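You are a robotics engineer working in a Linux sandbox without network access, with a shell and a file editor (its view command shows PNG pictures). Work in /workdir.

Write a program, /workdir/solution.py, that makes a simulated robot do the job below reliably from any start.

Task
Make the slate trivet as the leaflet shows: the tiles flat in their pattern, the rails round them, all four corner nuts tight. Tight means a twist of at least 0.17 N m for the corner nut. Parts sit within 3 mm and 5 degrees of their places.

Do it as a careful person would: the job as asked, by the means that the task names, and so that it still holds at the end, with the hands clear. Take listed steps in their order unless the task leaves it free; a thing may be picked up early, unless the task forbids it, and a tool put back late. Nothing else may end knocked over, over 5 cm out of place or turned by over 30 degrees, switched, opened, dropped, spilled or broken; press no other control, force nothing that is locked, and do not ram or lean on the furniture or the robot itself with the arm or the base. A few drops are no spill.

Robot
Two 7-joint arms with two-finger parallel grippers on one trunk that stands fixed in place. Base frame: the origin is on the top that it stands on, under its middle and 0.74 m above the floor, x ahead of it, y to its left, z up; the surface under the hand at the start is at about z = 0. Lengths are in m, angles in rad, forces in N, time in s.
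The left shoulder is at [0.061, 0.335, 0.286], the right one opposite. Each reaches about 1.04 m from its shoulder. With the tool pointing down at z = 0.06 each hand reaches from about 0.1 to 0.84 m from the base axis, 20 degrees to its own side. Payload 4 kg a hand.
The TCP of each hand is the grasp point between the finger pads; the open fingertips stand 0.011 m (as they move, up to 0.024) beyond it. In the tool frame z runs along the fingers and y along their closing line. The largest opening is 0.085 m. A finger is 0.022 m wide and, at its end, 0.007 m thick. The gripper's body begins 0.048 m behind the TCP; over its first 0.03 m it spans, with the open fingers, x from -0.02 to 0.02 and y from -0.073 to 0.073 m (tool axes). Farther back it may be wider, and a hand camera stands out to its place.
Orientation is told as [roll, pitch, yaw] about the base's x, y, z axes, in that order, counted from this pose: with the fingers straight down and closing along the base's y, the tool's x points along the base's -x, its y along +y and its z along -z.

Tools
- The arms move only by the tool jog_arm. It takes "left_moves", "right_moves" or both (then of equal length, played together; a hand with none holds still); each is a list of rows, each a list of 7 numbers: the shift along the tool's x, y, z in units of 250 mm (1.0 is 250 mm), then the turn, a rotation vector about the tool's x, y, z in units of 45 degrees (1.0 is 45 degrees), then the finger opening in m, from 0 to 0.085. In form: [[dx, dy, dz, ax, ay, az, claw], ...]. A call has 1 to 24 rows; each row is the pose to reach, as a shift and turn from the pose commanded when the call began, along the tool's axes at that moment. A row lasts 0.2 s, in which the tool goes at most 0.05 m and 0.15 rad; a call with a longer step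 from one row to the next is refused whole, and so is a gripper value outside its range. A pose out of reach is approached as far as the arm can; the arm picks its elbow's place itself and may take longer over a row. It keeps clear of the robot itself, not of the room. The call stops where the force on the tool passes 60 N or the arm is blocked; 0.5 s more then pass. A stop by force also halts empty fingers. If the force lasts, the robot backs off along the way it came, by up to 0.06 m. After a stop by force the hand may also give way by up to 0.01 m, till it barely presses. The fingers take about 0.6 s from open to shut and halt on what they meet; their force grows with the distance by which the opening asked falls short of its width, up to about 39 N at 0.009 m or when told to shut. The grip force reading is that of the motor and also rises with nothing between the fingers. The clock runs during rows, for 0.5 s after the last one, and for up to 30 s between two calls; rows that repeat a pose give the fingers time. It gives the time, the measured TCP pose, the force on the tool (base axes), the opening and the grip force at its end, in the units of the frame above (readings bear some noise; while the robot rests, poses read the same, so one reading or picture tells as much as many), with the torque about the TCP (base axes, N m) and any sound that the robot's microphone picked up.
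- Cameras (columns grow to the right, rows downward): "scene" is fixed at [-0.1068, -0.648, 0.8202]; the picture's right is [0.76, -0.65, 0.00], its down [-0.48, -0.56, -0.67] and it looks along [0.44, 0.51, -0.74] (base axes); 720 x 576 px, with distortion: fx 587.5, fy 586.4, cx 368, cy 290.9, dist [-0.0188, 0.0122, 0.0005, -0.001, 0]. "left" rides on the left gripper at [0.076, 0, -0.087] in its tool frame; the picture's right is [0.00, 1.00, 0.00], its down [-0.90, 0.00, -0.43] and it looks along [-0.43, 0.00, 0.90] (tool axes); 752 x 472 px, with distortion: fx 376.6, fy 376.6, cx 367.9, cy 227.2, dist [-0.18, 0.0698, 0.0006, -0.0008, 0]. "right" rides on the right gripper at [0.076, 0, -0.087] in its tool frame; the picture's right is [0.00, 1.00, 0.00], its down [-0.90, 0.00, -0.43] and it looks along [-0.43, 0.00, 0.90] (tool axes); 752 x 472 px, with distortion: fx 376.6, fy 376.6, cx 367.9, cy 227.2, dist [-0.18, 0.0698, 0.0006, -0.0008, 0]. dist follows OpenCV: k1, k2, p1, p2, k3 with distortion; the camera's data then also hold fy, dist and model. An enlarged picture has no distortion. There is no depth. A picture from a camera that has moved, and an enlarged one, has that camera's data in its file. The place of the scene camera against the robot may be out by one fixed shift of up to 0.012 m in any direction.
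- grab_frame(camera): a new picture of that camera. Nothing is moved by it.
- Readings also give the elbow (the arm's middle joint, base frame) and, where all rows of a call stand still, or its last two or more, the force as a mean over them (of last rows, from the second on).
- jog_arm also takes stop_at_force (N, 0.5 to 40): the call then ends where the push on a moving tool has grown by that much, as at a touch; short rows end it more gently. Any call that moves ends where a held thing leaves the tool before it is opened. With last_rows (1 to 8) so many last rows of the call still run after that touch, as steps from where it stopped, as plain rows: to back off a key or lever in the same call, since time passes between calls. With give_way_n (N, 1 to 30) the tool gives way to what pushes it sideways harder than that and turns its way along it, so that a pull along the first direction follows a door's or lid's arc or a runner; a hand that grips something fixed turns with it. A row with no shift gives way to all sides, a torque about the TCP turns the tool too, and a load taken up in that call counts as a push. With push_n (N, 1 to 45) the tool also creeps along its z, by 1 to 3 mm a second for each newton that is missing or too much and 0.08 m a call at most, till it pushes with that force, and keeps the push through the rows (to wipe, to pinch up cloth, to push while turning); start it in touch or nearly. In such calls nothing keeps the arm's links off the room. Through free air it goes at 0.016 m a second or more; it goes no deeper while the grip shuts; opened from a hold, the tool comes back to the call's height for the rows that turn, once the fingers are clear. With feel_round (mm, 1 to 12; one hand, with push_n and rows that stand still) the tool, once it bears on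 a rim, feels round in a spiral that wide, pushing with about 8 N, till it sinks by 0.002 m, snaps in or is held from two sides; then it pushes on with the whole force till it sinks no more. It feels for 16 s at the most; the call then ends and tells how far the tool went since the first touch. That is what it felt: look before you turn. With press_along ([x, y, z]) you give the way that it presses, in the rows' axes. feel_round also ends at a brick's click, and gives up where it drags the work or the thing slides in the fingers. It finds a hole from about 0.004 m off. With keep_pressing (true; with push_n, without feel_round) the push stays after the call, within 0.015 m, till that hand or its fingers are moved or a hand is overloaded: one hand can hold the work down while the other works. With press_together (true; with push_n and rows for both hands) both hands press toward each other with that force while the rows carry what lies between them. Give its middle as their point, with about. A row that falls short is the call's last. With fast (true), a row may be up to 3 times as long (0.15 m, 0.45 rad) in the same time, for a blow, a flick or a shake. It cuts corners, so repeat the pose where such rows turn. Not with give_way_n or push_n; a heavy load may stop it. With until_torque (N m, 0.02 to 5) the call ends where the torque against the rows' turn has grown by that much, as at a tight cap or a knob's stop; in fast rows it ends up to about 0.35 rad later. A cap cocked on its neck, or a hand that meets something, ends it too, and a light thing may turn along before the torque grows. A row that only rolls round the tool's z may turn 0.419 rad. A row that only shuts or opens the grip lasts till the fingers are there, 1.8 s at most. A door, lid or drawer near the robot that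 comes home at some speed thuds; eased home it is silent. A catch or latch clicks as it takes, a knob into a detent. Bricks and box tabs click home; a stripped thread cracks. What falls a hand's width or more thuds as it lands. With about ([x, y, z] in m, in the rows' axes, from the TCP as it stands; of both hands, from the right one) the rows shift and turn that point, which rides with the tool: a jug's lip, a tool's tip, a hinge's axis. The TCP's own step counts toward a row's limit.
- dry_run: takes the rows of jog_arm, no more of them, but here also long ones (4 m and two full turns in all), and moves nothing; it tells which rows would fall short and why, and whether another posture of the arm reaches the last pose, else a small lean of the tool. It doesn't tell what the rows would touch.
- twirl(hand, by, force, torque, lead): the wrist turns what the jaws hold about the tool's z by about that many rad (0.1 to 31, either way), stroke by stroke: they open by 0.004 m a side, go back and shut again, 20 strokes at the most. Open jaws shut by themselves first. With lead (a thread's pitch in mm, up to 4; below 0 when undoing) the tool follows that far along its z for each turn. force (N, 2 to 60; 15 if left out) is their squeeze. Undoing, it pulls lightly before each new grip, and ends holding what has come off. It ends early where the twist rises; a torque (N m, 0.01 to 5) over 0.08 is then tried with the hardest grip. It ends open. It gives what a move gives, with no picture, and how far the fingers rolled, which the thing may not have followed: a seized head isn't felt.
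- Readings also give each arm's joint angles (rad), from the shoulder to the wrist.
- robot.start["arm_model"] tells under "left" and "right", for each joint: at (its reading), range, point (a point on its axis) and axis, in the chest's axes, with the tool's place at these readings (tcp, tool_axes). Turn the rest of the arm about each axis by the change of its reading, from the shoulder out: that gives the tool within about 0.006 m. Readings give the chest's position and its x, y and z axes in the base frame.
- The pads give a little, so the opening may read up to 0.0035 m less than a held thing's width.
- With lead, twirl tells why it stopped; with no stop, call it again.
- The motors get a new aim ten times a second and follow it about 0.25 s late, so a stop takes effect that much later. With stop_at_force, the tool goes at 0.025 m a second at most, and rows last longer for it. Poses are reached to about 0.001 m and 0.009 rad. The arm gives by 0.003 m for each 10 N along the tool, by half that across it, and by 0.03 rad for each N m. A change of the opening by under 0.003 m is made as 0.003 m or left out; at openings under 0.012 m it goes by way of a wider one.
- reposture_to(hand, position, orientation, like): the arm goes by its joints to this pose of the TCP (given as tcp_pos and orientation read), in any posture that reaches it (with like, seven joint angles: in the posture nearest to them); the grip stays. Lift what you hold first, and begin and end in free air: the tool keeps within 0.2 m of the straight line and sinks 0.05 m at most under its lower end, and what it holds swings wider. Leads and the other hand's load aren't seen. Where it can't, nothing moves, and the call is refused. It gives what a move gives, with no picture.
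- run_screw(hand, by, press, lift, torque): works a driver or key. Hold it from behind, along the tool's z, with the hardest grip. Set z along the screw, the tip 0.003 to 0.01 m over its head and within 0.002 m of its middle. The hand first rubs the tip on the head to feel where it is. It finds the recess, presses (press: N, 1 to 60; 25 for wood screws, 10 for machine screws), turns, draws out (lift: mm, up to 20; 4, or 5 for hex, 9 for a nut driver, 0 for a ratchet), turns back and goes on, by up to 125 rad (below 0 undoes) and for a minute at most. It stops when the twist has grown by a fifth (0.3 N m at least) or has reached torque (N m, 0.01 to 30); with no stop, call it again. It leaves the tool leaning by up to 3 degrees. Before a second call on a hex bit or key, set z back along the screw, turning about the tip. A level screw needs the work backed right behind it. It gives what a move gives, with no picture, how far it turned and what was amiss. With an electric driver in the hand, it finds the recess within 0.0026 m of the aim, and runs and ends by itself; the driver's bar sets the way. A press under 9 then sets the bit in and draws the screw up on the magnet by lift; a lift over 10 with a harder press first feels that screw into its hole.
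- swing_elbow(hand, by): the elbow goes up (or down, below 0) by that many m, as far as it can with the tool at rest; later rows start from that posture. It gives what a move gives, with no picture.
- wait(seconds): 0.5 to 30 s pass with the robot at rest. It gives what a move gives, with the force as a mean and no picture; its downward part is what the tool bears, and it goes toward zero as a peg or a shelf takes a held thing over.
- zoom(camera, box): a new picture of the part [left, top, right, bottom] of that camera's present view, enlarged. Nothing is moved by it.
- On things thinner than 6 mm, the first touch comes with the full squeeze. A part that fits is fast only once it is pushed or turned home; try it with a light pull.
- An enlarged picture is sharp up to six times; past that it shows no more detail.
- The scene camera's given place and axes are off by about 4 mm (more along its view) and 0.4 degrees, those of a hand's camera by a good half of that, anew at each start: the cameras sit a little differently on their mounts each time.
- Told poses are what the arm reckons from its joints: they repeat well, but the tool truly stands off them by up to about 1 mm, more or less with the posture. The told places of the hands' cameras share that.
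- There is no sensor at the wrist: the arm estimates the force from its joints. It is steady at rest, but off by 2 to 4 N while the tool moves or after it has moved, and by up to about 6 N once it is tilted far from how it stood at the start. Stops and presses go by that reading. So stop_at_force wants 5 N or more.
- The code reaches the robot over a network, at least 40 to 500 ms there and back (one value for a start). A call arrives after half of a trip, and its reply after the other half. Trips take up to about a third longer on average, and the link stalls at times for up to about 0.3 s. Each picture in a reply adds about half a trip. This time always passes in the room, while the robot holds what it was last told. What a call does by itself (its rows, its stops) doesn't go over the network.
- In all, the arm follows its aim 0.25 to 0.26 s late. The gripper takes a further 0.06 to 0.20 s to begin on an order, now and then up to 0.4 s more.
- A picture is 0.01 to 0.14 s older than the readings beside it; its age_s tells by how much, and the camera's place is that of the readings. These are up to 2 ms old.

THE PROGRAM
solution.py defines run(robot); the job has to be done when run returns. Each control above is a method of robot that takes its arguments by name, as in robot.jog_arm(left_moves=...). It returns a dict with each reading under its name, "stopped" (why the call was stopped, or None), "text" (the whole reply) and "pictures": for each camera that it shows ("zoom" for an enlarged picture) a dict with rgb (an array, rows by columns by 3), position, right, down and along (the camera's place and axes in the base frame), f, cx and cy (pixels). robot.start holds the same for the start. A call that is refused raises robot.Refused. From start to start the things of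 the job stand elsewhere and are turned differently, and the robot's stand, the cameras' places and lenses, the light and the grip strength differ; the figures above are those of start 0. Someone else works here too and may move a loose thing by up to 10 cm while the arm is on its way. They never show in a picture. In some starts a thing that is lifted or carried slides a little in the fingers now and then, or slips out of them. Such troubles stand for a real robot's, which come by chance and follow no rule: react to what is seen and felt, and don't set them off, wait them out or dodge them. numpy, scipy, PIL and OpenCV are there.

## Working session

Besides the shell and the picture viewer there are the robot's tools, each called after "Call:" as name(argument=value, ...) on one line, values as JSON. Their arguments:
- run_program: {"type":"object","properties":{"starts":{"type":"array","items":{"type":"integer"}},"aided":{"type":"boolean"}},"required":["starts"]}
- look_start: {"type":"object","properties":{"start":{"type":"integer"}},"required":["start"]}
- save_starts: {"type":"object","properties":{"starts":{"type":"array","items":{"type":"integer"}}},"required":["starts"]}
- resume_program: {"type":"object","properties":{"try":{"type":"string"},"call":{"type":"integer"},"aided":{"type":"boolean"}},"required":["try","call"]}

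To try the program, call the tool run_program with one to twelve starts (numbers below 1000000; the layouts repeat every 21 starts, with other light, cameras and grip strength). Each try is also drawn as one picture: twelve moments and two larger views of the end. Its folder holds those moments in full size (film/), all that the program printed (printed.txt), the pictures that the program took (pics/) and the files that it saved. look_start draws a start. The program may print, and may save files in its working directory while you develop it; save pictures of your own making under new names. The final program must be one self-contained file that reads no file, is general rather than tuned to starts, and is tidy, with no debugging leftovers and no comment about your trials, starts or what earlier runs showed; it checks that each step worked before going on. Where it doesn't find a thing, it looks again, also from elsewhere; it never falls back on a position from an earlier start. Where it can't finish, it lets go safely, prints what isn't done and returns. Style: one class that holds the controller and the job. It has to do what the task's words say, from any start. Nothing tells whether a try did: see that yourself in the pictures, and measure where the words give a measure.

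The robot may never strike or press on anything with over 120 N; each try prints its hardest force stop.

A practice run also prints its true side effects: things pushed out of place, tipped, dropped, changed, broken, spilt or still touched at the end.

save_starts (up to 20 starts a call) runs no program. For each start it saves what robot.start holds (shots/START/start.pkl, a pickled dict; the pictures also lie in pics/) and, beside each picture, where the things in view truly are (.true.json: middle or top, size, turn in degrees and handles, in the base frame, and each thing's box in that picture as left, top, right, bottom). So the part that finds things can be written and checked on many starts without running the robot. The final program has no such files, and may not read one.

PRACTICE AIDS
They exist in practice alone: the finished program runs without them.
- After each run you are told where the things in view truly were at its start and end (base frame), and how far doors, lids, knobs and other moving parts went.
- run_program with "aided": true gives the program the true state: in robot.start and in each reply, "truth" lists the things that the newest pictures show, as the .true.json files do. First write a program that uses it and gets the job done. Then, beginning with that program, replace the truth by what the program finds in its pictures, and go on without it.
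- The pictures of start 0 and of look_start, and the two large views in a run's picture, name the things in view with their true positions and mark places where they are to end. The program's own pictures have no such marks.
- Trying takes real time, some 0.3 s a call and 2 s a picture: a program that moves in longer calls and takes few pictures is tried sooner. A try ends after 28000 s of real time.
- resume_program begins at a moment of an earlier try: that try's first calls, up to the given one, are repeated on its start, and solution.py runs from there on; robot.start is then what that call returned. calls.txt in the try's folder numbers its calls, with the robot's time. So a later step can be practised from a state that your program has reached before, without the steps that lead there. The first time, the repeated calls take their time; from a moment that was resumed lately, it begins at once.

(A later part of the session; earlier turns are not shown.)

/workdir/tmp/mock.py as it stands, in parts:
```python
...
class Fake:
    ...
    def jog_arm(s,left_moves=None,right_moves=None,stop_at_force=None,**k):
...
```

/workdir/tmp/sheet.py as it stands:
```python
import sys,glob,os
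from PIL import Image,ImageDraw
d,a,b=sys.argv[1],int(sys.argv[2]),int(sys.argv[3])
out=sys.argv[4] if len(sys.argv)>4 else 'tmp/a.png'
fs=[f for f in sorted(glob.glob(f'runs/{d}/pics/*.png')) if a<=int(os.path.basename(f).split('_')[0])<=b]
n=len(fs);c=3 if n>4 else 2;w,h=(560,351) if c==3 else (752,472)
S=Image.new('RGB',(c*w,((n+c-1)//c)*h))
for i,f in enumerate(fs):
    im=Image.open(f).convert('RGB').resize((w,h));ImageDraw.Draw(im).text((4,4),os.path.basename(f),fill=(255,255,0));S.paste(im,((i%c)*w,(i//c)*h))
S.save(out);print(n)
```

View /workdir/tmp/a.png

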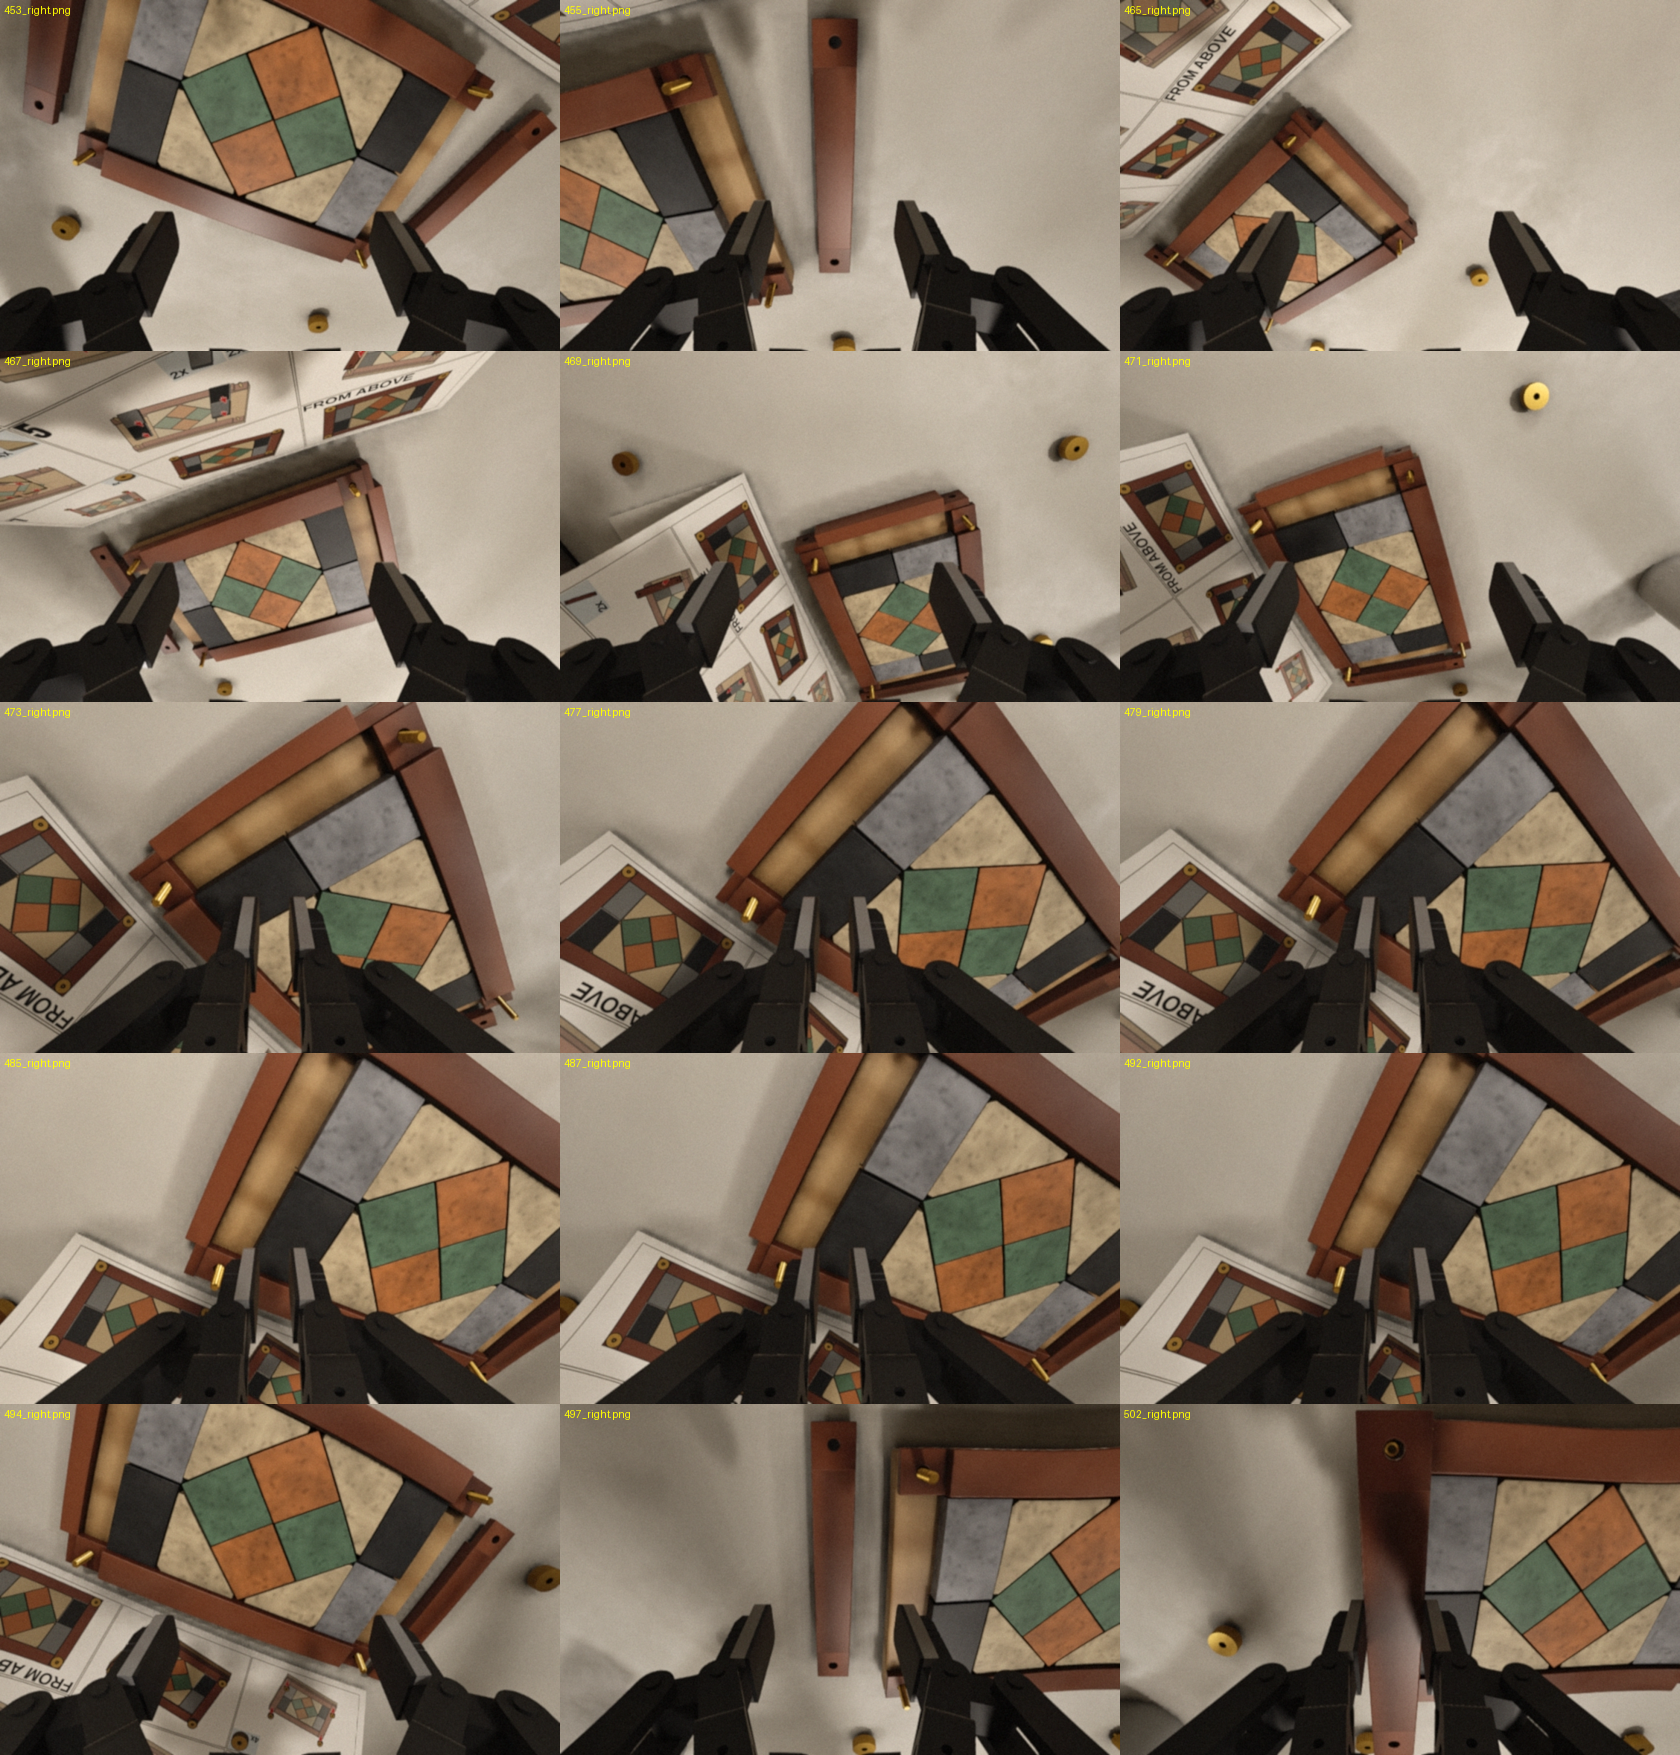

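```bash
cd /workdir && sed -n 1,40p src/a_head.py && sed -n 285,392p src/a_head.py; ls runs/044_start135/pics | grep png | head -50 | tr '\n' ' '; python tmp/sheet.py 044_start135 44 110
```

```text
"""Assemble the slate trivet of the leaflet with two arms and their hand cameras."""
import itertools
from contextlib import suppress
from types import SimpleNamespace as Item

import cv2
import numpy as np
from scipy import ndimage
from scipy.linalg import eigvalsh
from scipy.optimize import least_squares, linprog
from scipy.spatial import Delaunay
from scipy.spatial.distance import cdist
from scipy.spatial.transform import Rotation

HANDS = ("left", "right")
TURN = 2 * np.pi

# The kit (m). Board axes: x along its length, origin in the middle of its top.
BOARD_LENGTH, BOARD_WIDTH, BOARD_HEIGHT, SLAB_HEIGHT = 0.276, 0.192, 0.020, 0.0163
FIELD_X, FIELD_Y = 0.112, 0.070
STUD_X, STUD_Y, STUD_HEIGHT, STUD_RADIUS, STUD_PLAY = 0.125, 0.083, 0.029, 0.003, 0.0007
TILE_HEIGHT, TILE_INSET = 0.012, 0.0007
RAIL_WIDTH, RAIL_HEIGHT, LAP_LENGTH, HOLE_RADIUS = 0.026, 0.016, 0.0265, 0.0037
NUT_RADIUS, NUT_HEAD, NUT_COLLAR, COLLAR_RADIUS, BORE_RADIUS = 0.0127, 0.010, 0.004, 0.0075, 0.0033
NUT_HEIGHT, NUT_WIDTH, THREAD_LENGTH, THREAD_PITCH = NUT_HEAD + NUT_COLLAR, 0.024, 0.006, 0.001
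BEVEL = 0.00015
PAGE_WIDTH, PAGE_HEIGHT, PAGE_LEAN, STAND_DEPTH = 0.420, 0.306, 0.51, 0.2
SHELF_DEPTH, SHELF_HEIGHT = 0.185, 0.63
PAGE_DRAWINGS = list(itertools.product((-0.134, 0, 0.134), (0.046, 0.131, 0.218)))

# The robot (m, rad).
WIDE_OPEN, DRAG_OPENING, PUSH_OPENING, FINGER_HALF, HAND_LENGTH = 0.085, 0.014, 0.03, 0.011, 0.310
ROW_SHIFT, ROW_TURN, MOST_ROWS = 0.04, 0.13, 24
ROW_UNITS = np.repeat([0.25, np.pi / 4], 3)
TOOL_DOWN = np.diag([-1.0, 1.0, -1.0, 1.0])
TRAVEL_HEIGHT, TURNING_TILT = 0.062, 1.0
TILTS = (0, 0.25, -0.25, 0.5, -0.5, 0.7, -0.7, 0.9, 1.1)


# ---------------------------------------------------------------- poses
END_HALF_X, END_HALF_Y = (FIELD_X - FIELD_Y) / 2 - TILE_INSET, FIELD_Y / 2 - TILE_INSET
CORNER_LEG, CORNER_CLIP = FIELD_Y - TILE_INSET * (2 + np.sqrt(2)), 0.004
CORNER_MIDDLE = CORNER_LEG / 3
CORNER_OUTLINE = np.array([[CORNER_CLIP, 0], [CORNER_LEG - CORNER_CLIP, 0], [CORNER_LEG - CORNER_CLIP, CORNER_CLIP],
                           [CORNER_CLIP, CORNER_LEG - CORNER_CLIP], [0, CORNER_LEG - CORNER_CLIP],
                           [0, CORNER_CLIP]]) - CORNER_MIDDLE
SQUARE, END, CORNER = (shape([prism(outline, 0, TILE_HEIGHT)], 0.006, plain=True) for outline in (
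    rectangle(-SQUARE_HALF, SQUARE_HALF, -SQUARE_HALF, SQUARE_HALF),
    rectangle(-END_HALF_X, END_HALF_X, -END_HALF_Y, END_HALF_Y), CORNER_OUTLINE))
NUT, BOARD, PAGE = nut_shape(NUT_COLLAR), board_shape(), page_shape()
STUDS = [prism(circle(x, y, STUD_RADIUS, 8), 0, STUD_HEIGHT) for x in (STUD_X, -STUD_X) for y in (STUD_Y, -STUD_Y)]
FRAMED_BOARD = prism(BOARD.outline, -BOARD_HEIGHT, RAIL_HEIGHT)
PAGE_MOUNTING = screw([0, 0, 0.003, np.pi / 2 - PAGE_LEAN, 0, 0])
PAGE_TOP = PAGE_HEIGHT * PAGE_MOUNTING[1:3, 1]
LEAFLET = placed(prism(np.array([[0, 0], [STAND_DEPTH, 0], PAGE_TOP + (0.004, 0), PAGE_TOP]),
                       -PAGE_WIDTH / 2, PAGE_WIDTH / 2), np.eye(4)[[2, 0, 1, 3]])
WALL = prism(rectangle(-3, 3, 0, 1), -1, 3)


def kind(model, period, width, grips, tips=0.002, tilt=0.5, release=0.0005, touches=((0, 0),)):
    """A kind of part.

    period: the turn after which it looks the same (0 for a round one); width: the opening that holds it;
    grips: x, y and yaw of the fingers on it; tips: their height over its bottom; tilt: how far the tool may lean
    when it lays the part; release: how high over its seat it is let go; touches: where fingertips can drag it.
    """
    return Item(shape=model, period=period, width=width, grips=grips, tips=tips, tilt=tilt, release=release,
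                touches=touches)


# A rail is held so that the camera looks down on the hole at one end.
CORNER_GRIP = (CORNER_LEG + CORNER_CLIP) / 4 - CORNER_MIDDLE
SQUARE_KIND = kind(SQUARE, np.pi / 2, 2 * SQUARE_HALF, [(0, 0, 0)])
END_KIND = kind(END, np.pi, 2 * END_HALF_X, [(0, 0, np.pi / 2)])
KINDS = {
    "long rail": kind(rail_shape(BOARD_LENGTH, False), np.pi, RAIL_WIDTH, [(-0.06, 0, 0)], 0.005, 0.25, 0.002,
                      [(0, 0), (0.09, 0), (-0.09, 0)]),
    "short rail": kind(rail_shape(BOARD_WIDTH, True), np.pi, RAIL_WIDTH, [(-0.01, 0, 0)], 0.008, 0.0, 0.0055,
                       [(0, 0), (0.06, 0), (-0.06, 0)]),
    "orange tile": SQUARE_KIND,
    "green tile": SQUARE_KIND,
    "beige tile": kind(CORNER, TURN, (CORNER_LEG - CORNER_CLIP) / np.sqrt(2),
                       [(CORNER_GRIP, CORNER_GRIP, yaw) for yaw in (0.75 * np.pi, -0.25 * np.pi)],
                       touches=[(-0.0025, -0.0025)]),
    "grey tile": END_KIND,
    "black tile": END_KIND,
    "nut": kind(NUT, 0.0, NUT_WIDTH, [(0, 0, 0)], tilt=0.0, release=THREAD_LENGTH),
    "upturned nut": kind(nut_shape(0), 0.0, NUT_WIDTH, [(0, 0, 0)], tilt=0.0),
    "tipped nut": kind(tipped_nut_shape(), TURN, NUT_WIDTH, [(0, 0, 0)], 0.004, 0.0),
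}
# A nut that has fallen may lie in any of these ways, a quarter turn apart; each with the height of its head's middle.
NUT_LIES = {"upturned nut": NUT_HEAD / 2, "tipped nut": NUT_RADIUS, "nut": NUT_COLLAR + NUT_HEAD / 2}
# A tile that has fallen may stand on a side: for each kind, the sides of its outline that differ.
SIDES = {"orange tile": [0], "green tile": [0], "beige tile": [0, 2], "grey tile": [0, 1], "black tile": [0, 1]}
STANDING = {f"{name} on side {side}": kind(standing_shape(KINDS[name].shape, side), TURN, TILE_HEIGHT, [])
            for name, sides in SIDES.items() for side in sides}
KINDS.update(STANDING)


def family(name):
    return "nut" if name in NUT_LIES else name.split(" on ")[0]


def leaflet_steps():
    """The leaflet's steps in their order, each with the seats of its parts in board axes."""
    corner, half, end = FIELD_Y - TILE_INSET - CORNER_MIDDLE, FIELD_Y / 2, (FIELD_X + FIELD_Y) / 2
    steps = [[("long rail", pose(0, STUD_Y))],
             [("orange tile", pose(0, half, 0, np.pi / 4))],
             [("green tile", pose(half, 0, 0, np.pi / 4))],
             [("beige tile", pose(corner, corner, 0, np.pi)), ("beige tile", pose(corner, -corner, 0, np.pi / 2))],
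             [("black tile", pose(end, half))],
             [("grey tile", pose(end, -half))],
             [("short rail", pose(STUD_X, 0, 0, np.pi / 2))],
             [("nut", pose(STUD_X, y, RAIL_HEIGHT)) for y in (STUD_Y, -STUD_Y)]]
    return [[empty_seat(name, pose(yaw=turn) @ place) for turn in (0, np.pi) for name, place in step] for step in steps]


def empty_seat(name, place):
    """A part's place and the pose that is aimed at; how it was laid, and how often that was redone or has failed.

    End tiles are first laid clear of the short rails, and the first of a pair against the long rail to leave room.
    """
    aside = {"black tile": pose(-0.0005, 0.001), "grey tile": pose(-0.0005)}.get(name, pose())
    return Item(name=name, place=place, frame=place @ aside, laid=None, done=False, rounds=0, failures=0)


def loose_part(name, frame):
    """A part that lies about, how far away it was last seen from, and how often it has been slid or reached for."""
    return Item(name=name, frame=frame, distance=np.inf, slides=0, reaches=0, pressed=False)


def body(name, frame):
    return placed(KINDS[name].shape.body, frame)


def resting(name, frame, solids, margin):
    """How a part at this place comes to rest on the table and on solids; its underside counts wider by the margin."""
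    underside = KINDS[name].shape.solids[0]
    points = level_grid(np.abs(underside.outline).max() + 0.004, 0.002)
    points = points[outside(prism(underside.outline, -1, 1), points) < margin]
    feet, heights = carry(levelled(frame, 0), points), np.zeros(len(points))
    for solid in solids:
        upward = solid.normals[:, 2] > 0.1
        tops = ((solid.offsets[upward] - feet @ solid.normals[upward].T) / solid.normals[upward, 2]).min(1)
        heights = np.maximum(heights, tops * (outside(solid, feet + np.outer(tops, UP)) < 1e-6))
    along, across, z = linprog(UP, -points - UP, -heights, bounds=(None, None)).x
    return levelled(frame, z) @ screw([0, 0, 0, np.arctan(across), -np.arctan(along), 0])

000_left.png 000_right.png 000_scene.png 002_left.png 005_left.png 007_left.png 010_left.png 014_right.png 017_right.png 019_right.png 022_right.png 025_right.png 028_right.png 034_right.png 037_right.png 040_right.png 044_left.png 046_left.png 049_left.png 053_left.png 059_left.png 062_left.png 065_left.png 067_left.png 069_left.png 079_left.png 081_left.png 084_left.png 086_left.png 094_left.png 098_left.png 100_left.png 103_left.png 105_left.png 113_left.png 115_left.png 117_left.png 119_left.png 121_left.png 130_left.png 136_left.png 138_left.png 140_left.png 146_left.png 149_left.png 151_left.png 155_left.png 160_left.png 165_left.png 167_left.png 18
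```

View /workdir/tmp/a.png

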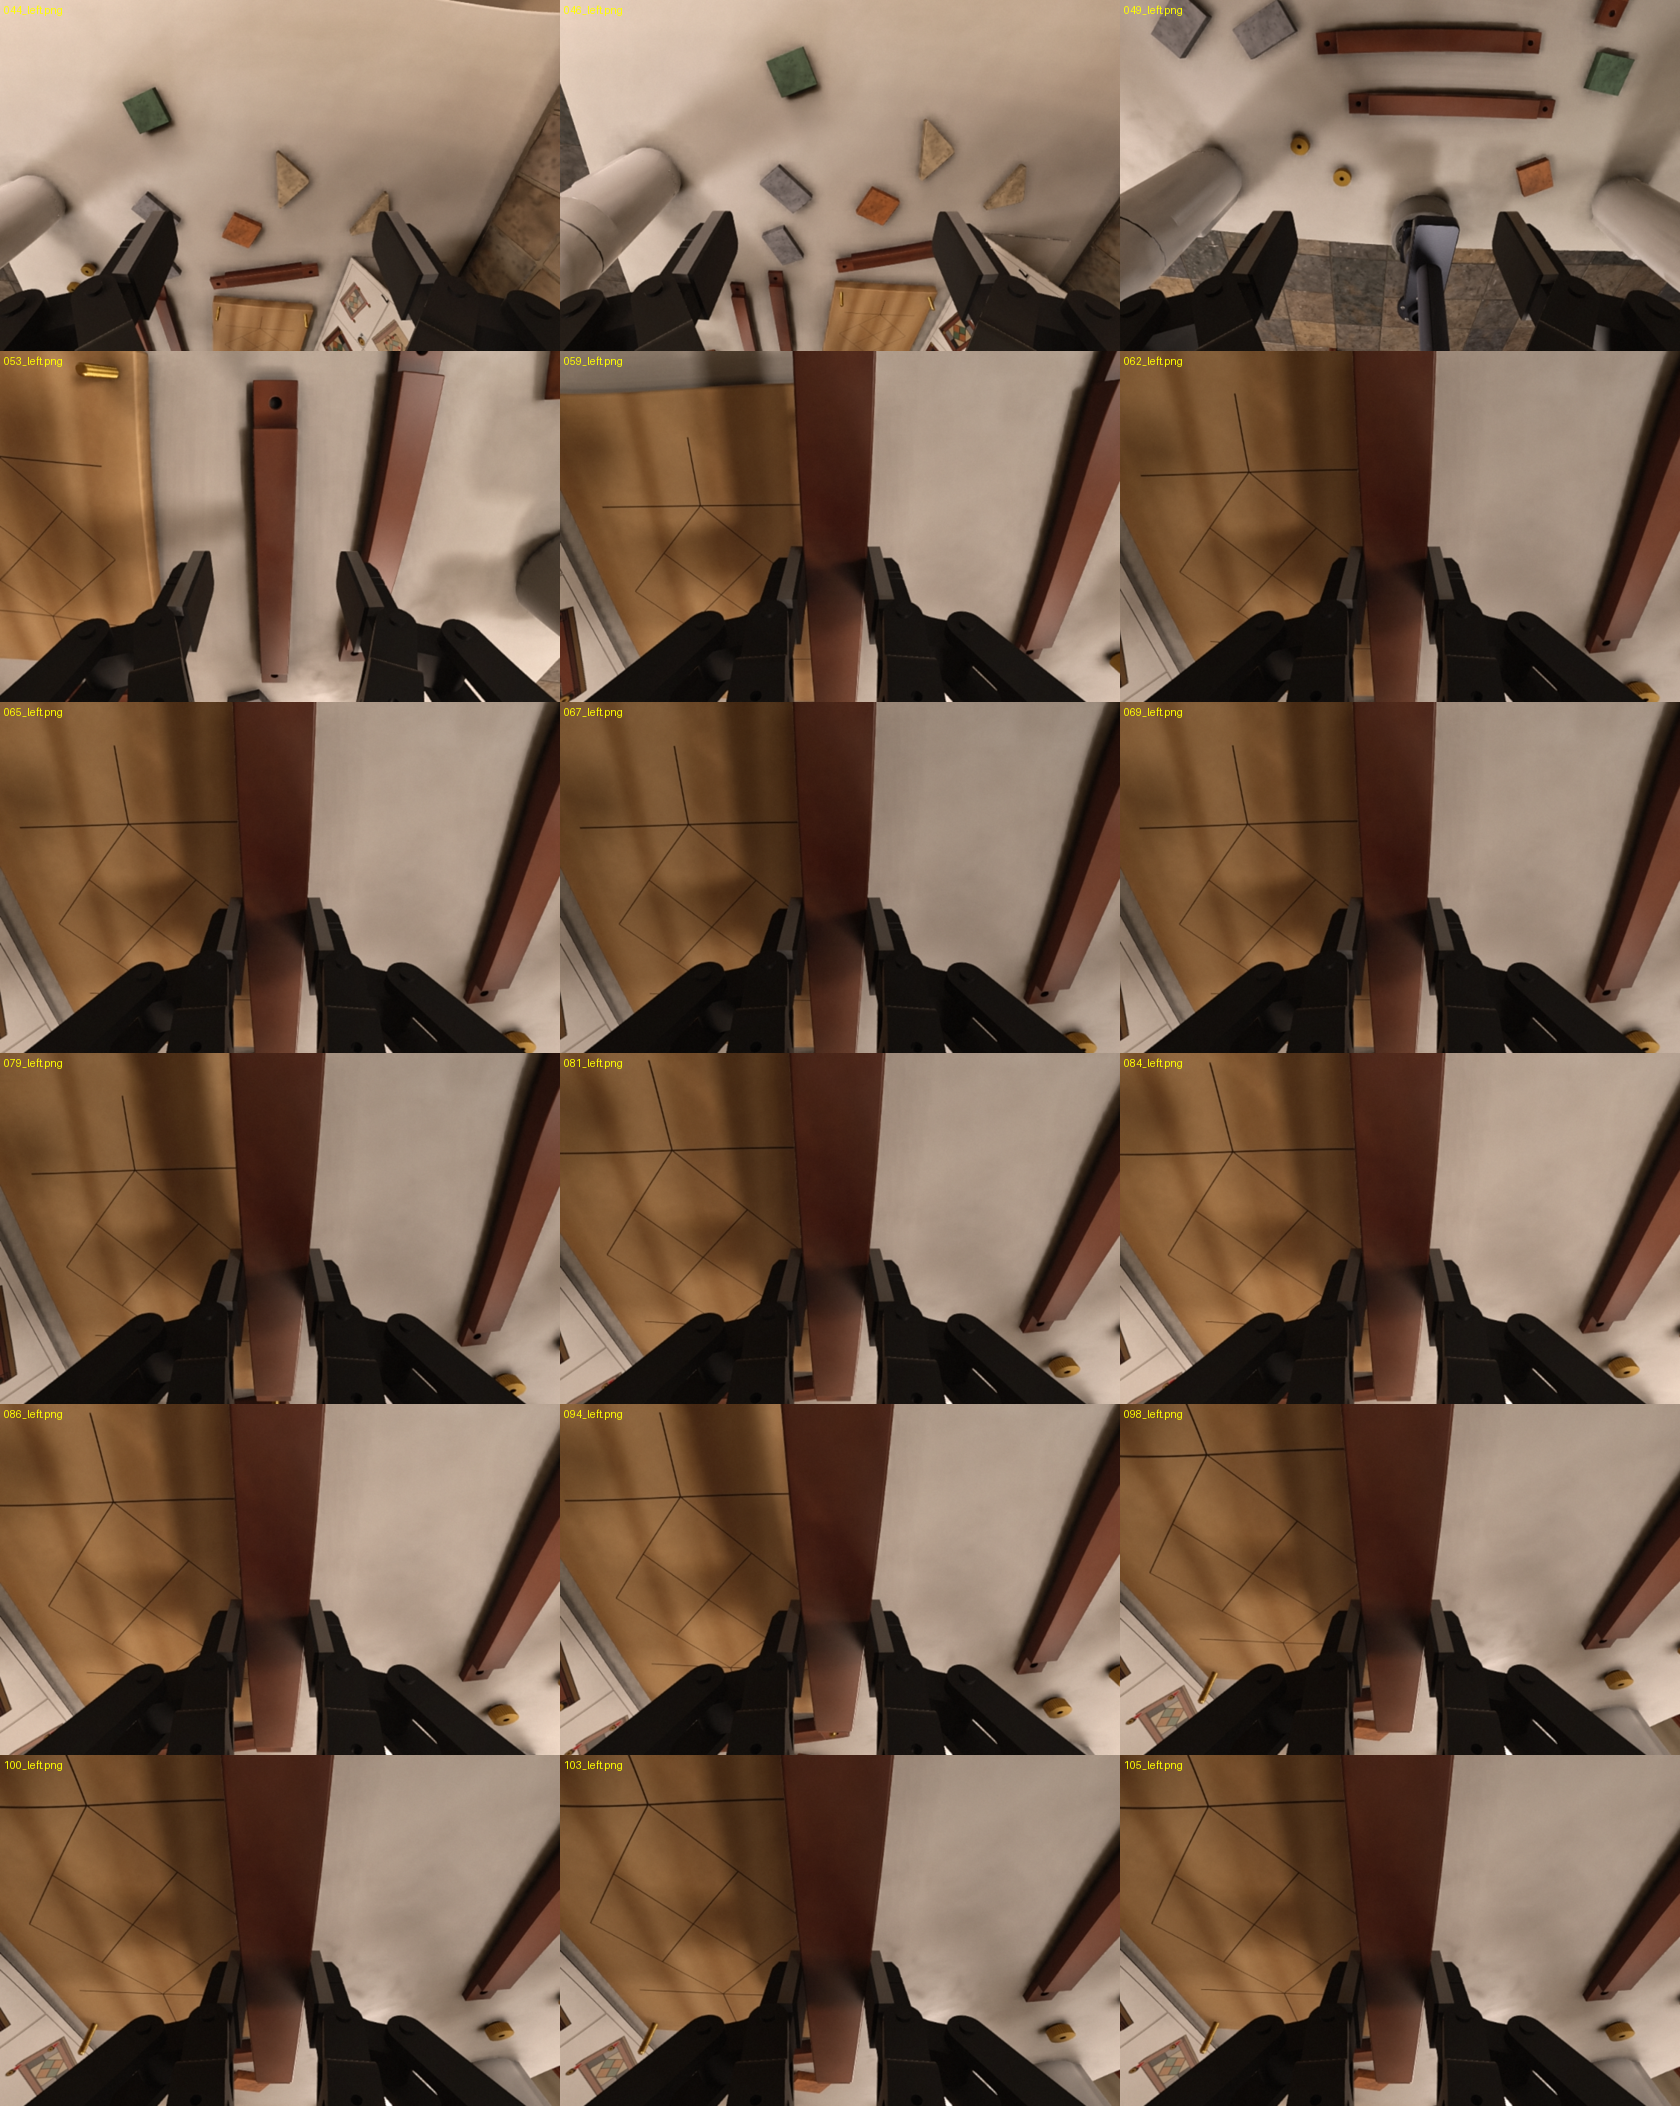

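```bash
cd /workdir && ls runs/044_start140/pics | grep png | head -60 | tr '\n' ' '; echo; ls runs/044_start138/pics | grep png | head -80 | tr '\n' ' '; python tmp/sheet.py 044_start140 36 72 tmp/a.png; python tmp/sheet.py 044_start138 34 104 tmp/b.png; grep -n "def ways_to_hold" -A22 src/*.py; grep -n "def tilted" -A6 src/*.py; grep -n "def rail_shape" -A22 src/a_head.py; grep -n "def standing_shape" -A16 src/a_head.py
```

```text
000_left.png 000_right.png 000_scene.png 004_left.png 006_left.png 009_left.png 012_left.png 016_right.png 019_right.png 021_right.png 024_right.png 027_right.png 029_right.png 032_right.png 037_left.png 042_left.png 045_left.png 051_left.png 056_left.png 058_left.png 068_left.png 070_left.png 072_left.png 081_left.png 083_left.png 088_left.png 090_left.png 092_left.png 100_left.png 102_left.png 104_left.png 106_left.png 109_left.png 111_left.png 120_left.png 126_left.png 128_left.png 130_left.png 136_left.png 138_left.png 140_left.png 144_left.png 150_left.png 152_left.png 154_left.png 160_left.png 162_left.png 164_left.png 168_left.png 174_left.png 176_right.png 178_right.png 184_right.png 186_right.png 188_right.png 190_right.png 192_right.png 196_right.png 204_right.png 206_left.png 
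000_left.png 000_right.png 000_scene.png 002_left.png 005_left.png 007_left.png 010_left.png 014_right.png 017_right.png 019_right.png 022_right.png 028_right.png 031_right.png 033_right.png 036_right.png 039_right.png 045_right.png 047_right.png 049_right.png 054_right.png 060_right.png 065_right.png 068_right.png 070_right.png 073_right.png 075_right.png 078_right.png 080_right.png 086_right.png 090_right.png 093_right.png 095_right.png 101_right.png 1032_right.png 1034_right.png 103_right.png 105_right.png 107_right.png 109_right.png 117_right.png 119_right.png 127_right.png 129_right.png 131_right.png 133_right.png 135_right.png 137_right.png 146_right.png 149_right.png 151_right.png 153_right.png 155_right.png 161_right.png 163_right.png 181_right.png 184_right.png 186_right.png 191_right.png 194_right.png 196_right.png 198_right.png 207_right.png 209_right.png 211_right.png 219_right.png 221_right.png 223_right.png 225_right.png 227_right.png 235_right.png 237_right.png 239_right.png 241_right.png 243_right.png 251_right.png 256_right.png 258_right.png 260_right.png 266_right.png 269_right.png 9
20
src/a_head.py:423:def ways_to_hold(name, most_tilt):
src/a_head.py-424-    """Tool poses in a part's axes: one row for each way to hold it, with all its turns that look the same."""
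src/a_head.py-425-    sort = KINDS[name]
src/a_head.py-426-    return np.array([[turn @ pose(x, y, sort.tips, yaw)
src/a_head.py-427-                      @ pose(-FINGER_HALF * np.sin(np.clip(tilt, -0.55, 0.55)), 0, FINGER_HALF * abs(np.sin(tilt)))
src/a_head.py-428-                      @ tilted(tilt) @ pose(z=-tip_length(sort.width)) for turn in like_turns(name)]
src/a_head.py-429-                     for x, y, yaw in sort.grips for tilt in TILTS if abs(tilt) <= most_tilt])
src/a_head.py-430-
src/a_head.py-431-
src/a_head.py-432-def quarter_turn(name):
src/a_head.py-433-    """How a nut lies after a quarter turn, and the tool's poses in its axes before and after, the fingers clear of the table."""
src/a_head.py-434-    lies = list(NUT_LIES)
src/a_head.py-435-    turned = lies[lies.index(name) + 1]
src/a_head.py-436-    before, after = NUT_LIES[name], NUT_LIES[turned]
src/a_head.py-437-    x, z = 0.0015 + FINGER_HALF * np.array([np.cos(TURNING_TILT), np.sin(TURNING_TILT)]) - (after, before)
src/a_head.py-438-    tool = pose(x, 0, z) @ tilted(TURNING_TILT) @ pose(z=-tip_length(NUT_WIDTH))
src/a_head.py-439-    return turned, pose(z=before) @ tool, pose(z=after) @ QUARTER_TURN @ tool
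src/a_head.py-440-
src/a_head.py-441-
src/a_head.py-442-def tip_length(opening):
src/a_head.py-443-    """How far the fingertips stand beyond the TCP: they swing on links."""
src/a_head.py-444-    return 0.0243 - 0.0574 * (1 - np.sqrt(1 - (opening / 0.1148 - 0.1) ** 2))
src/a_head.py-445-
src/a_head.py:102:def tilted(angle):
src/a_head.py-103-    """A tool that points down, tipped about its closing line toward its camera's side."""
src/a_head.py-104-    return TOOL_DOWN @ screw([0, 0, 0, 0, angle, 0])
src/a_head.py-105-
src/a_head.py-106-
src/a_head.py-107-# ---------------------------------------------------------------- shapes
src/a_head.py-108-
227:def rail_shape(length, lap_on_top):
228-    half, side, middle = length / 2, RAIL_WIDTH / 2, length / 2 - LAP_LENGTH
229-    low, high = (0, RAIL_HEIGHT / 2), (RAIL_HEIGHT / 2, RAIL_HEIGHT)
230-    whole, inner = rectangle(-half, half, -side, side), rectangle(-middle, middle, -side, side)
231-    solids = [prism(inner if lap_on_top else whole, *low), prism(whole if lap_on_top else inner, *high)]
232-    top = RAIL_HEIGHT if lap_on_top else RAIL_HEIGHT / 2
233-    return shape(solids, 0.007, rim(half - side, 0, top, HOLE_RADIUS) + rim(side - half, 0, top, HOLE_RADIUS))
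234-
235-
236-def nut_shape(bottom):
237-    """A nut's head at this height, with the mouth of its bore: on the head, or on the collar of an upturned one."""
238-    head = prism(circle(0, 0, NUT_RADIUS, 24), bottom, bottom + NUT_HEAD)
239-    return shape([head], 1, rim(0, 0, NUT_HEIGHT, BORE_RADIUS), uprights=False)
240-
241-
242-def tipped_nut_shape():
243-    """A nut that stands on its rim, its collar toward -x."""
244-    half = NUT_HEAD / 2
245-    collar, head = prism(circle(0, 0, COLLAR_RADIUS, 12), half, half + NUT_COLLAR), prism(circle(0, 0, NUT_RADIUS, 24), -half, half)
246-    nut = joined([(shape([head, collar], 1), pose(z=NUT_RADIUS) @ QUARTER_TURN)])
247-    model = shape([prism(rectangle(-half - NUT_COLLAR, half, -NUT_RADIUS, NUT_RADIUS), 0, 1.5 * NUT_RADIUS)], 1)
248-    model.edges, model.solids = nut.edges, [prism(rectangle(-half, half, -half, half), 0, BEVEL)] + nut.solids
249-    return model
252:def standing_shape(tile, side):
253-    """A tile that stands on one of its sides, its faces toward x; a pointed one has its outline and top below the point."""
254-    normal, half = tile.body.normals[side], TILE_HEIGHT / 2
255-    frame = pose(-half, 0, tile.body.offsets[side])
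256-    frame[:3, :3] = UP, np.cross(UP, normal), -normal
257-    model = joined([(tile, frame)])
258-    solid = model.solids[0]
259-    (_, left, _), (_, right, height) = solid.corners.min(0), solid.corners.max(0)
260-    model.top = 0.6 * height if tile is CORNER else height
261-    line, foot = np.linspace((0, left, model.top), (0, right, model.top)), rectangle(-half, half, left, right)
262-    model.outline = rectangle(-half, half, *line[outside(solid, line) < BEVEL][[0, -1], 1])
263-    model.body, model.solids = prism(foot, 0, height), [prism(foot, 0, BEVEL), solid]
264-    return model
265-
266-
267-def board_shape():
268-    a, h = FIELD_Y, FIELD_Y / 2
```

View /workdir/tmp/a.png

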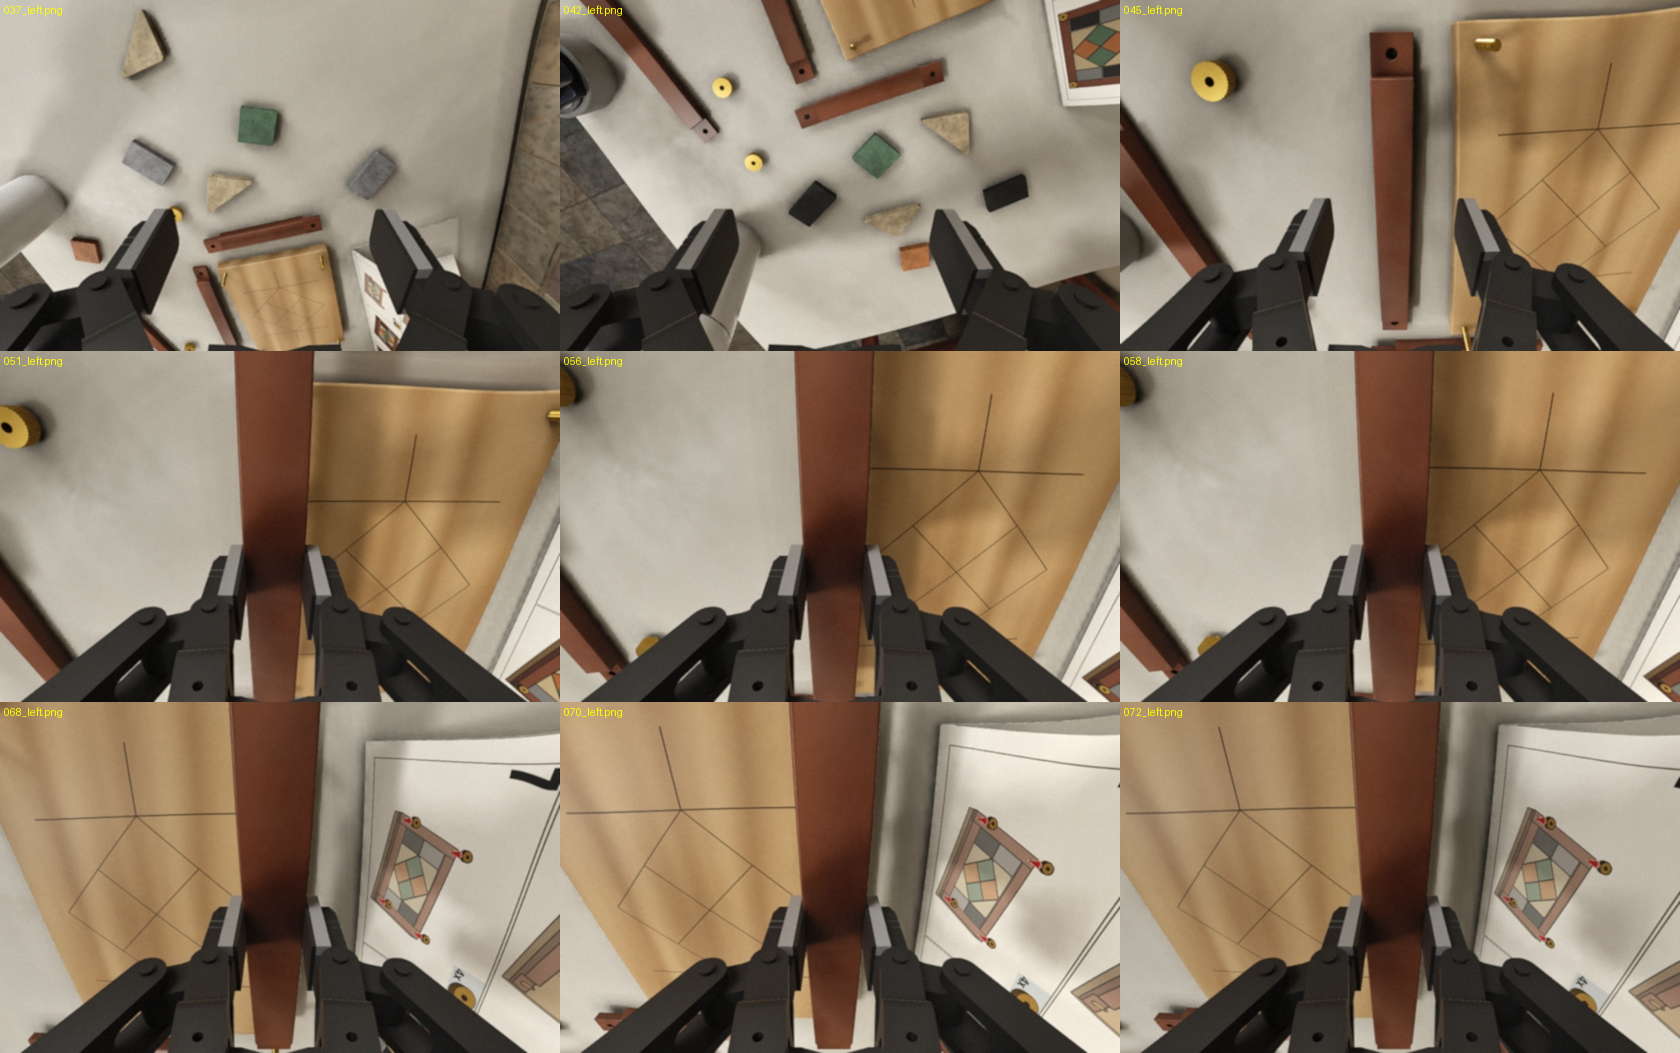

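View /workdir/tmp/b.png

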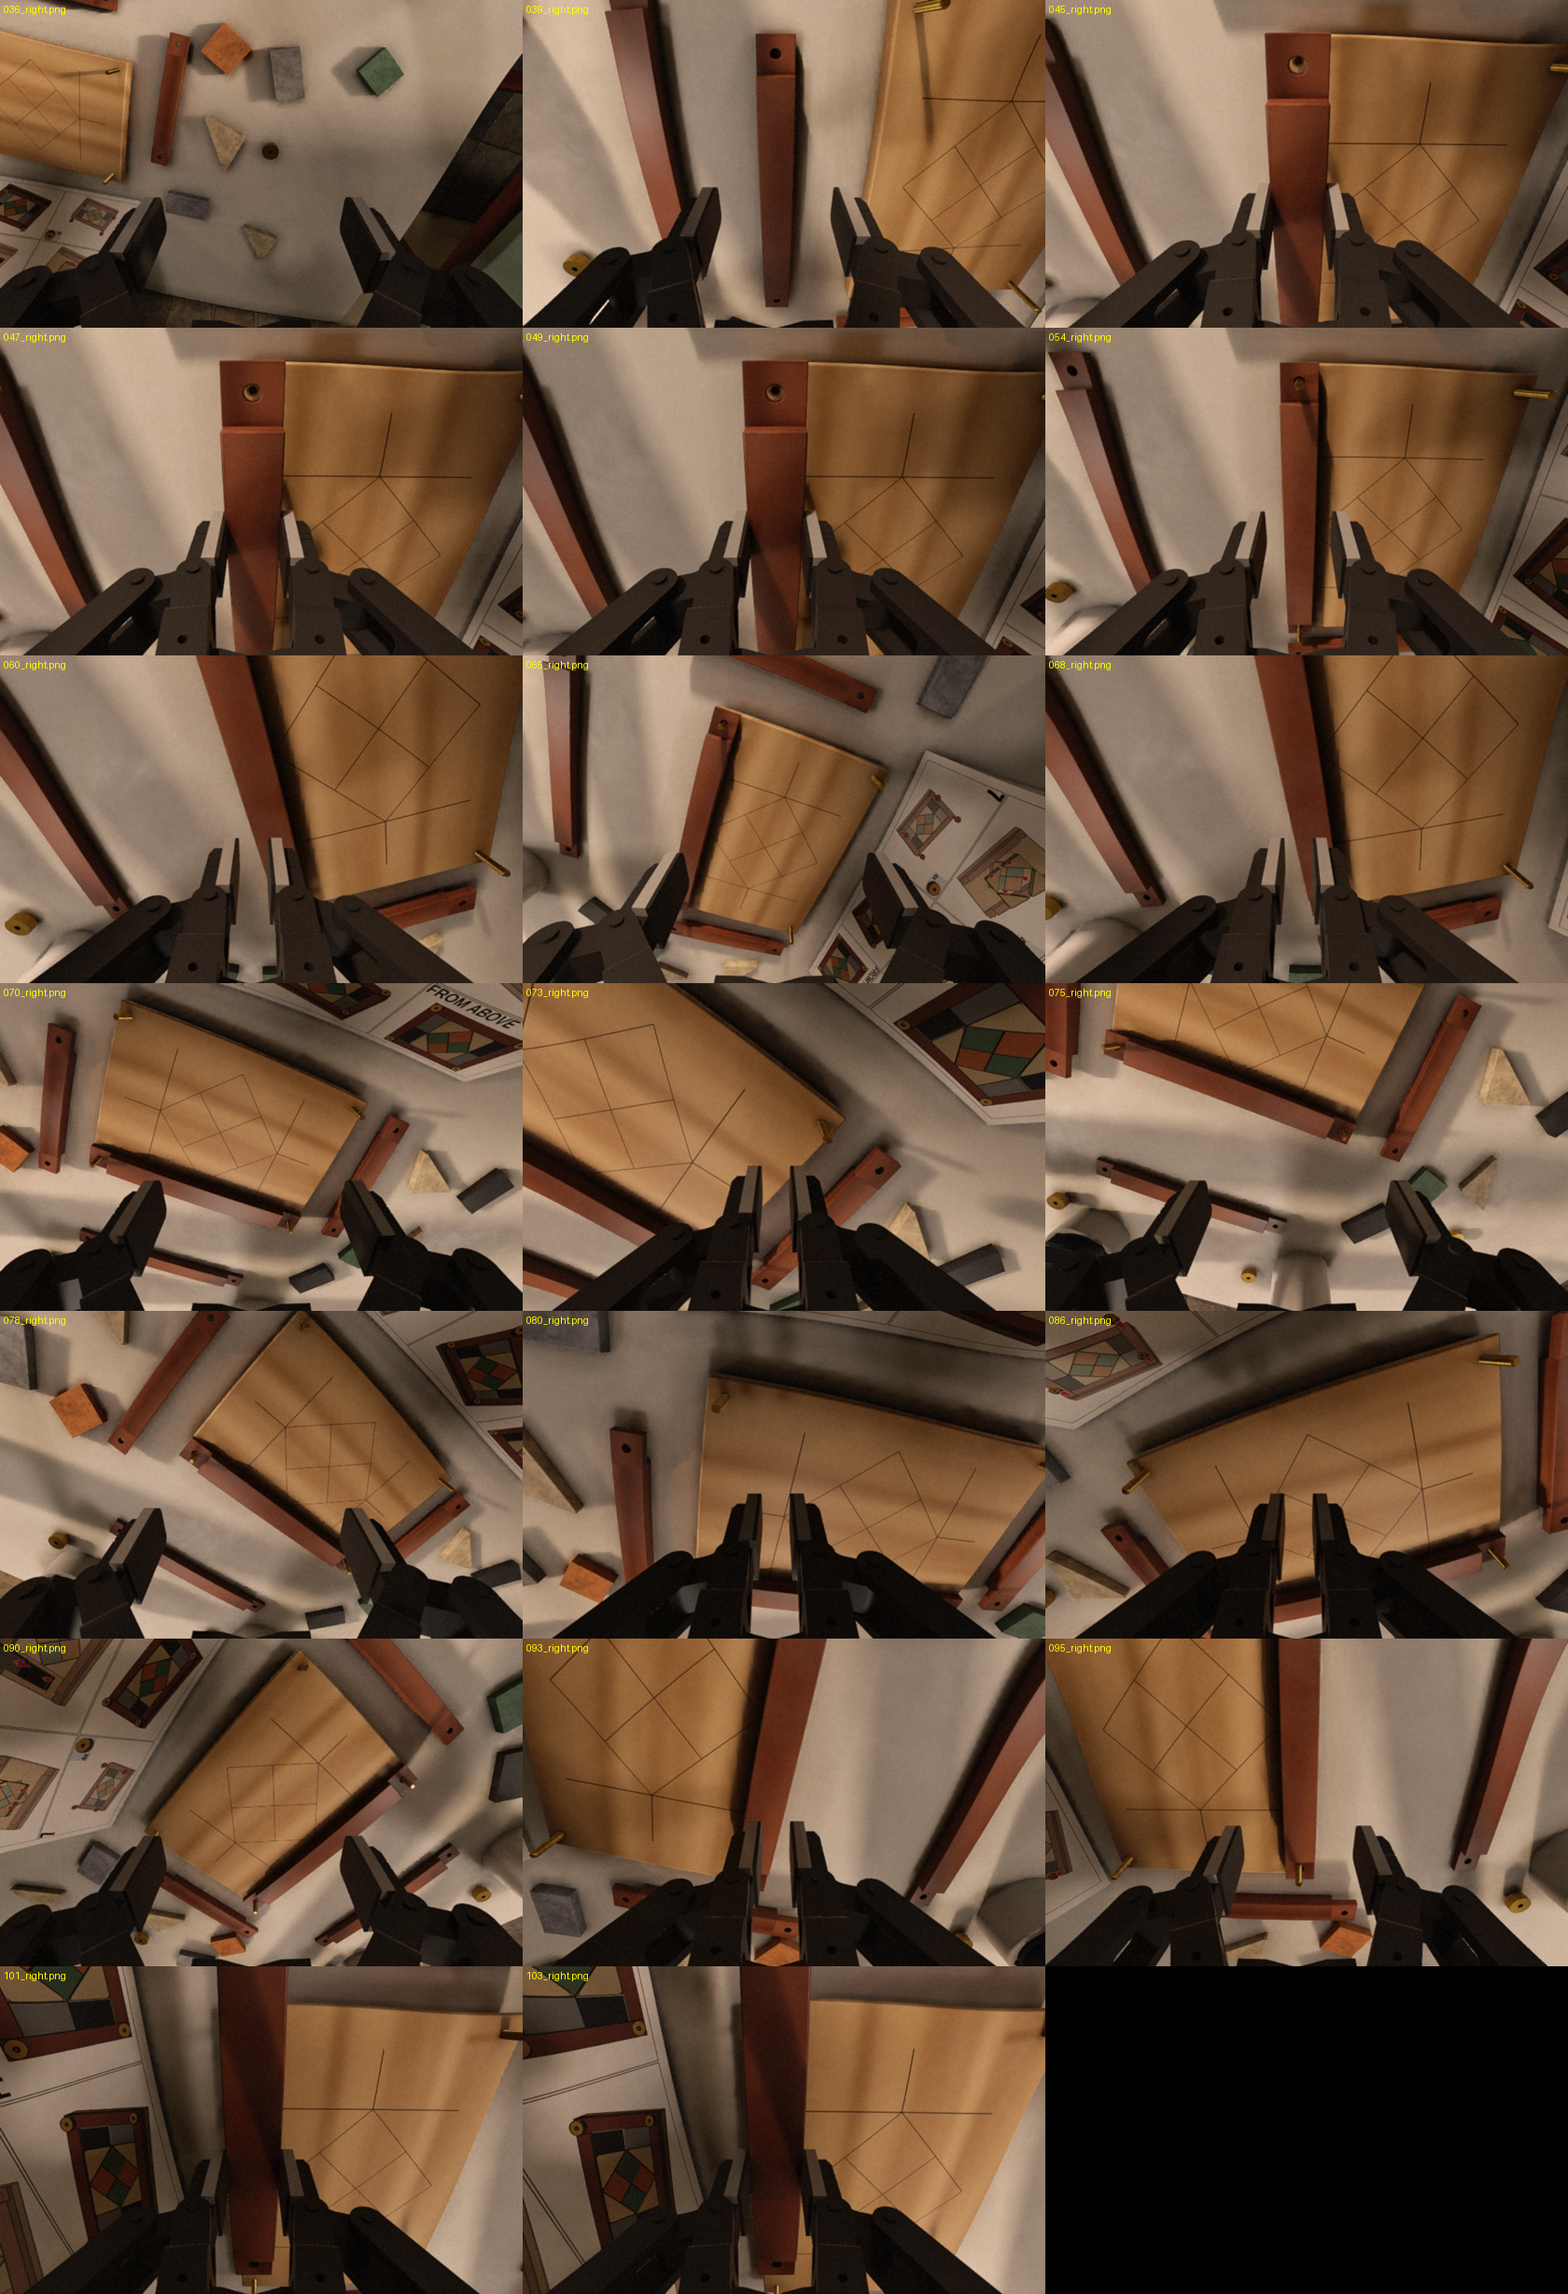

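```bash
cd /workdir && cat > solution.py <<'P'
import numpy as np
def show(tag, d):
    print(tag, d["clock"], d.get("left_tcp_pos"), d.get("left_orientation"), d.get("left_opening"), d.get("left_grip_force"), d.get("left_torque"))
    for t in d.get("truth") or []:
        if "long" in str(t.get("name", t)): print("   ", t)
def run(robot):
    show("start", robot.start)
    show("scene", robot.grab_frame(camera="scene"))
    show("hand", robot.grab_frame(camera="left"))
    for k in range(3):
        show("lift", robot.jog_arm(left_moves=[[0, 0, -0.12, 0, 0, 0, 0.0]]))
        show("hand", robot.grab_frame(camera="left"))
    show("scene", robot.grab_frame(camera="scene"))
P
```

```text
(no output)
```

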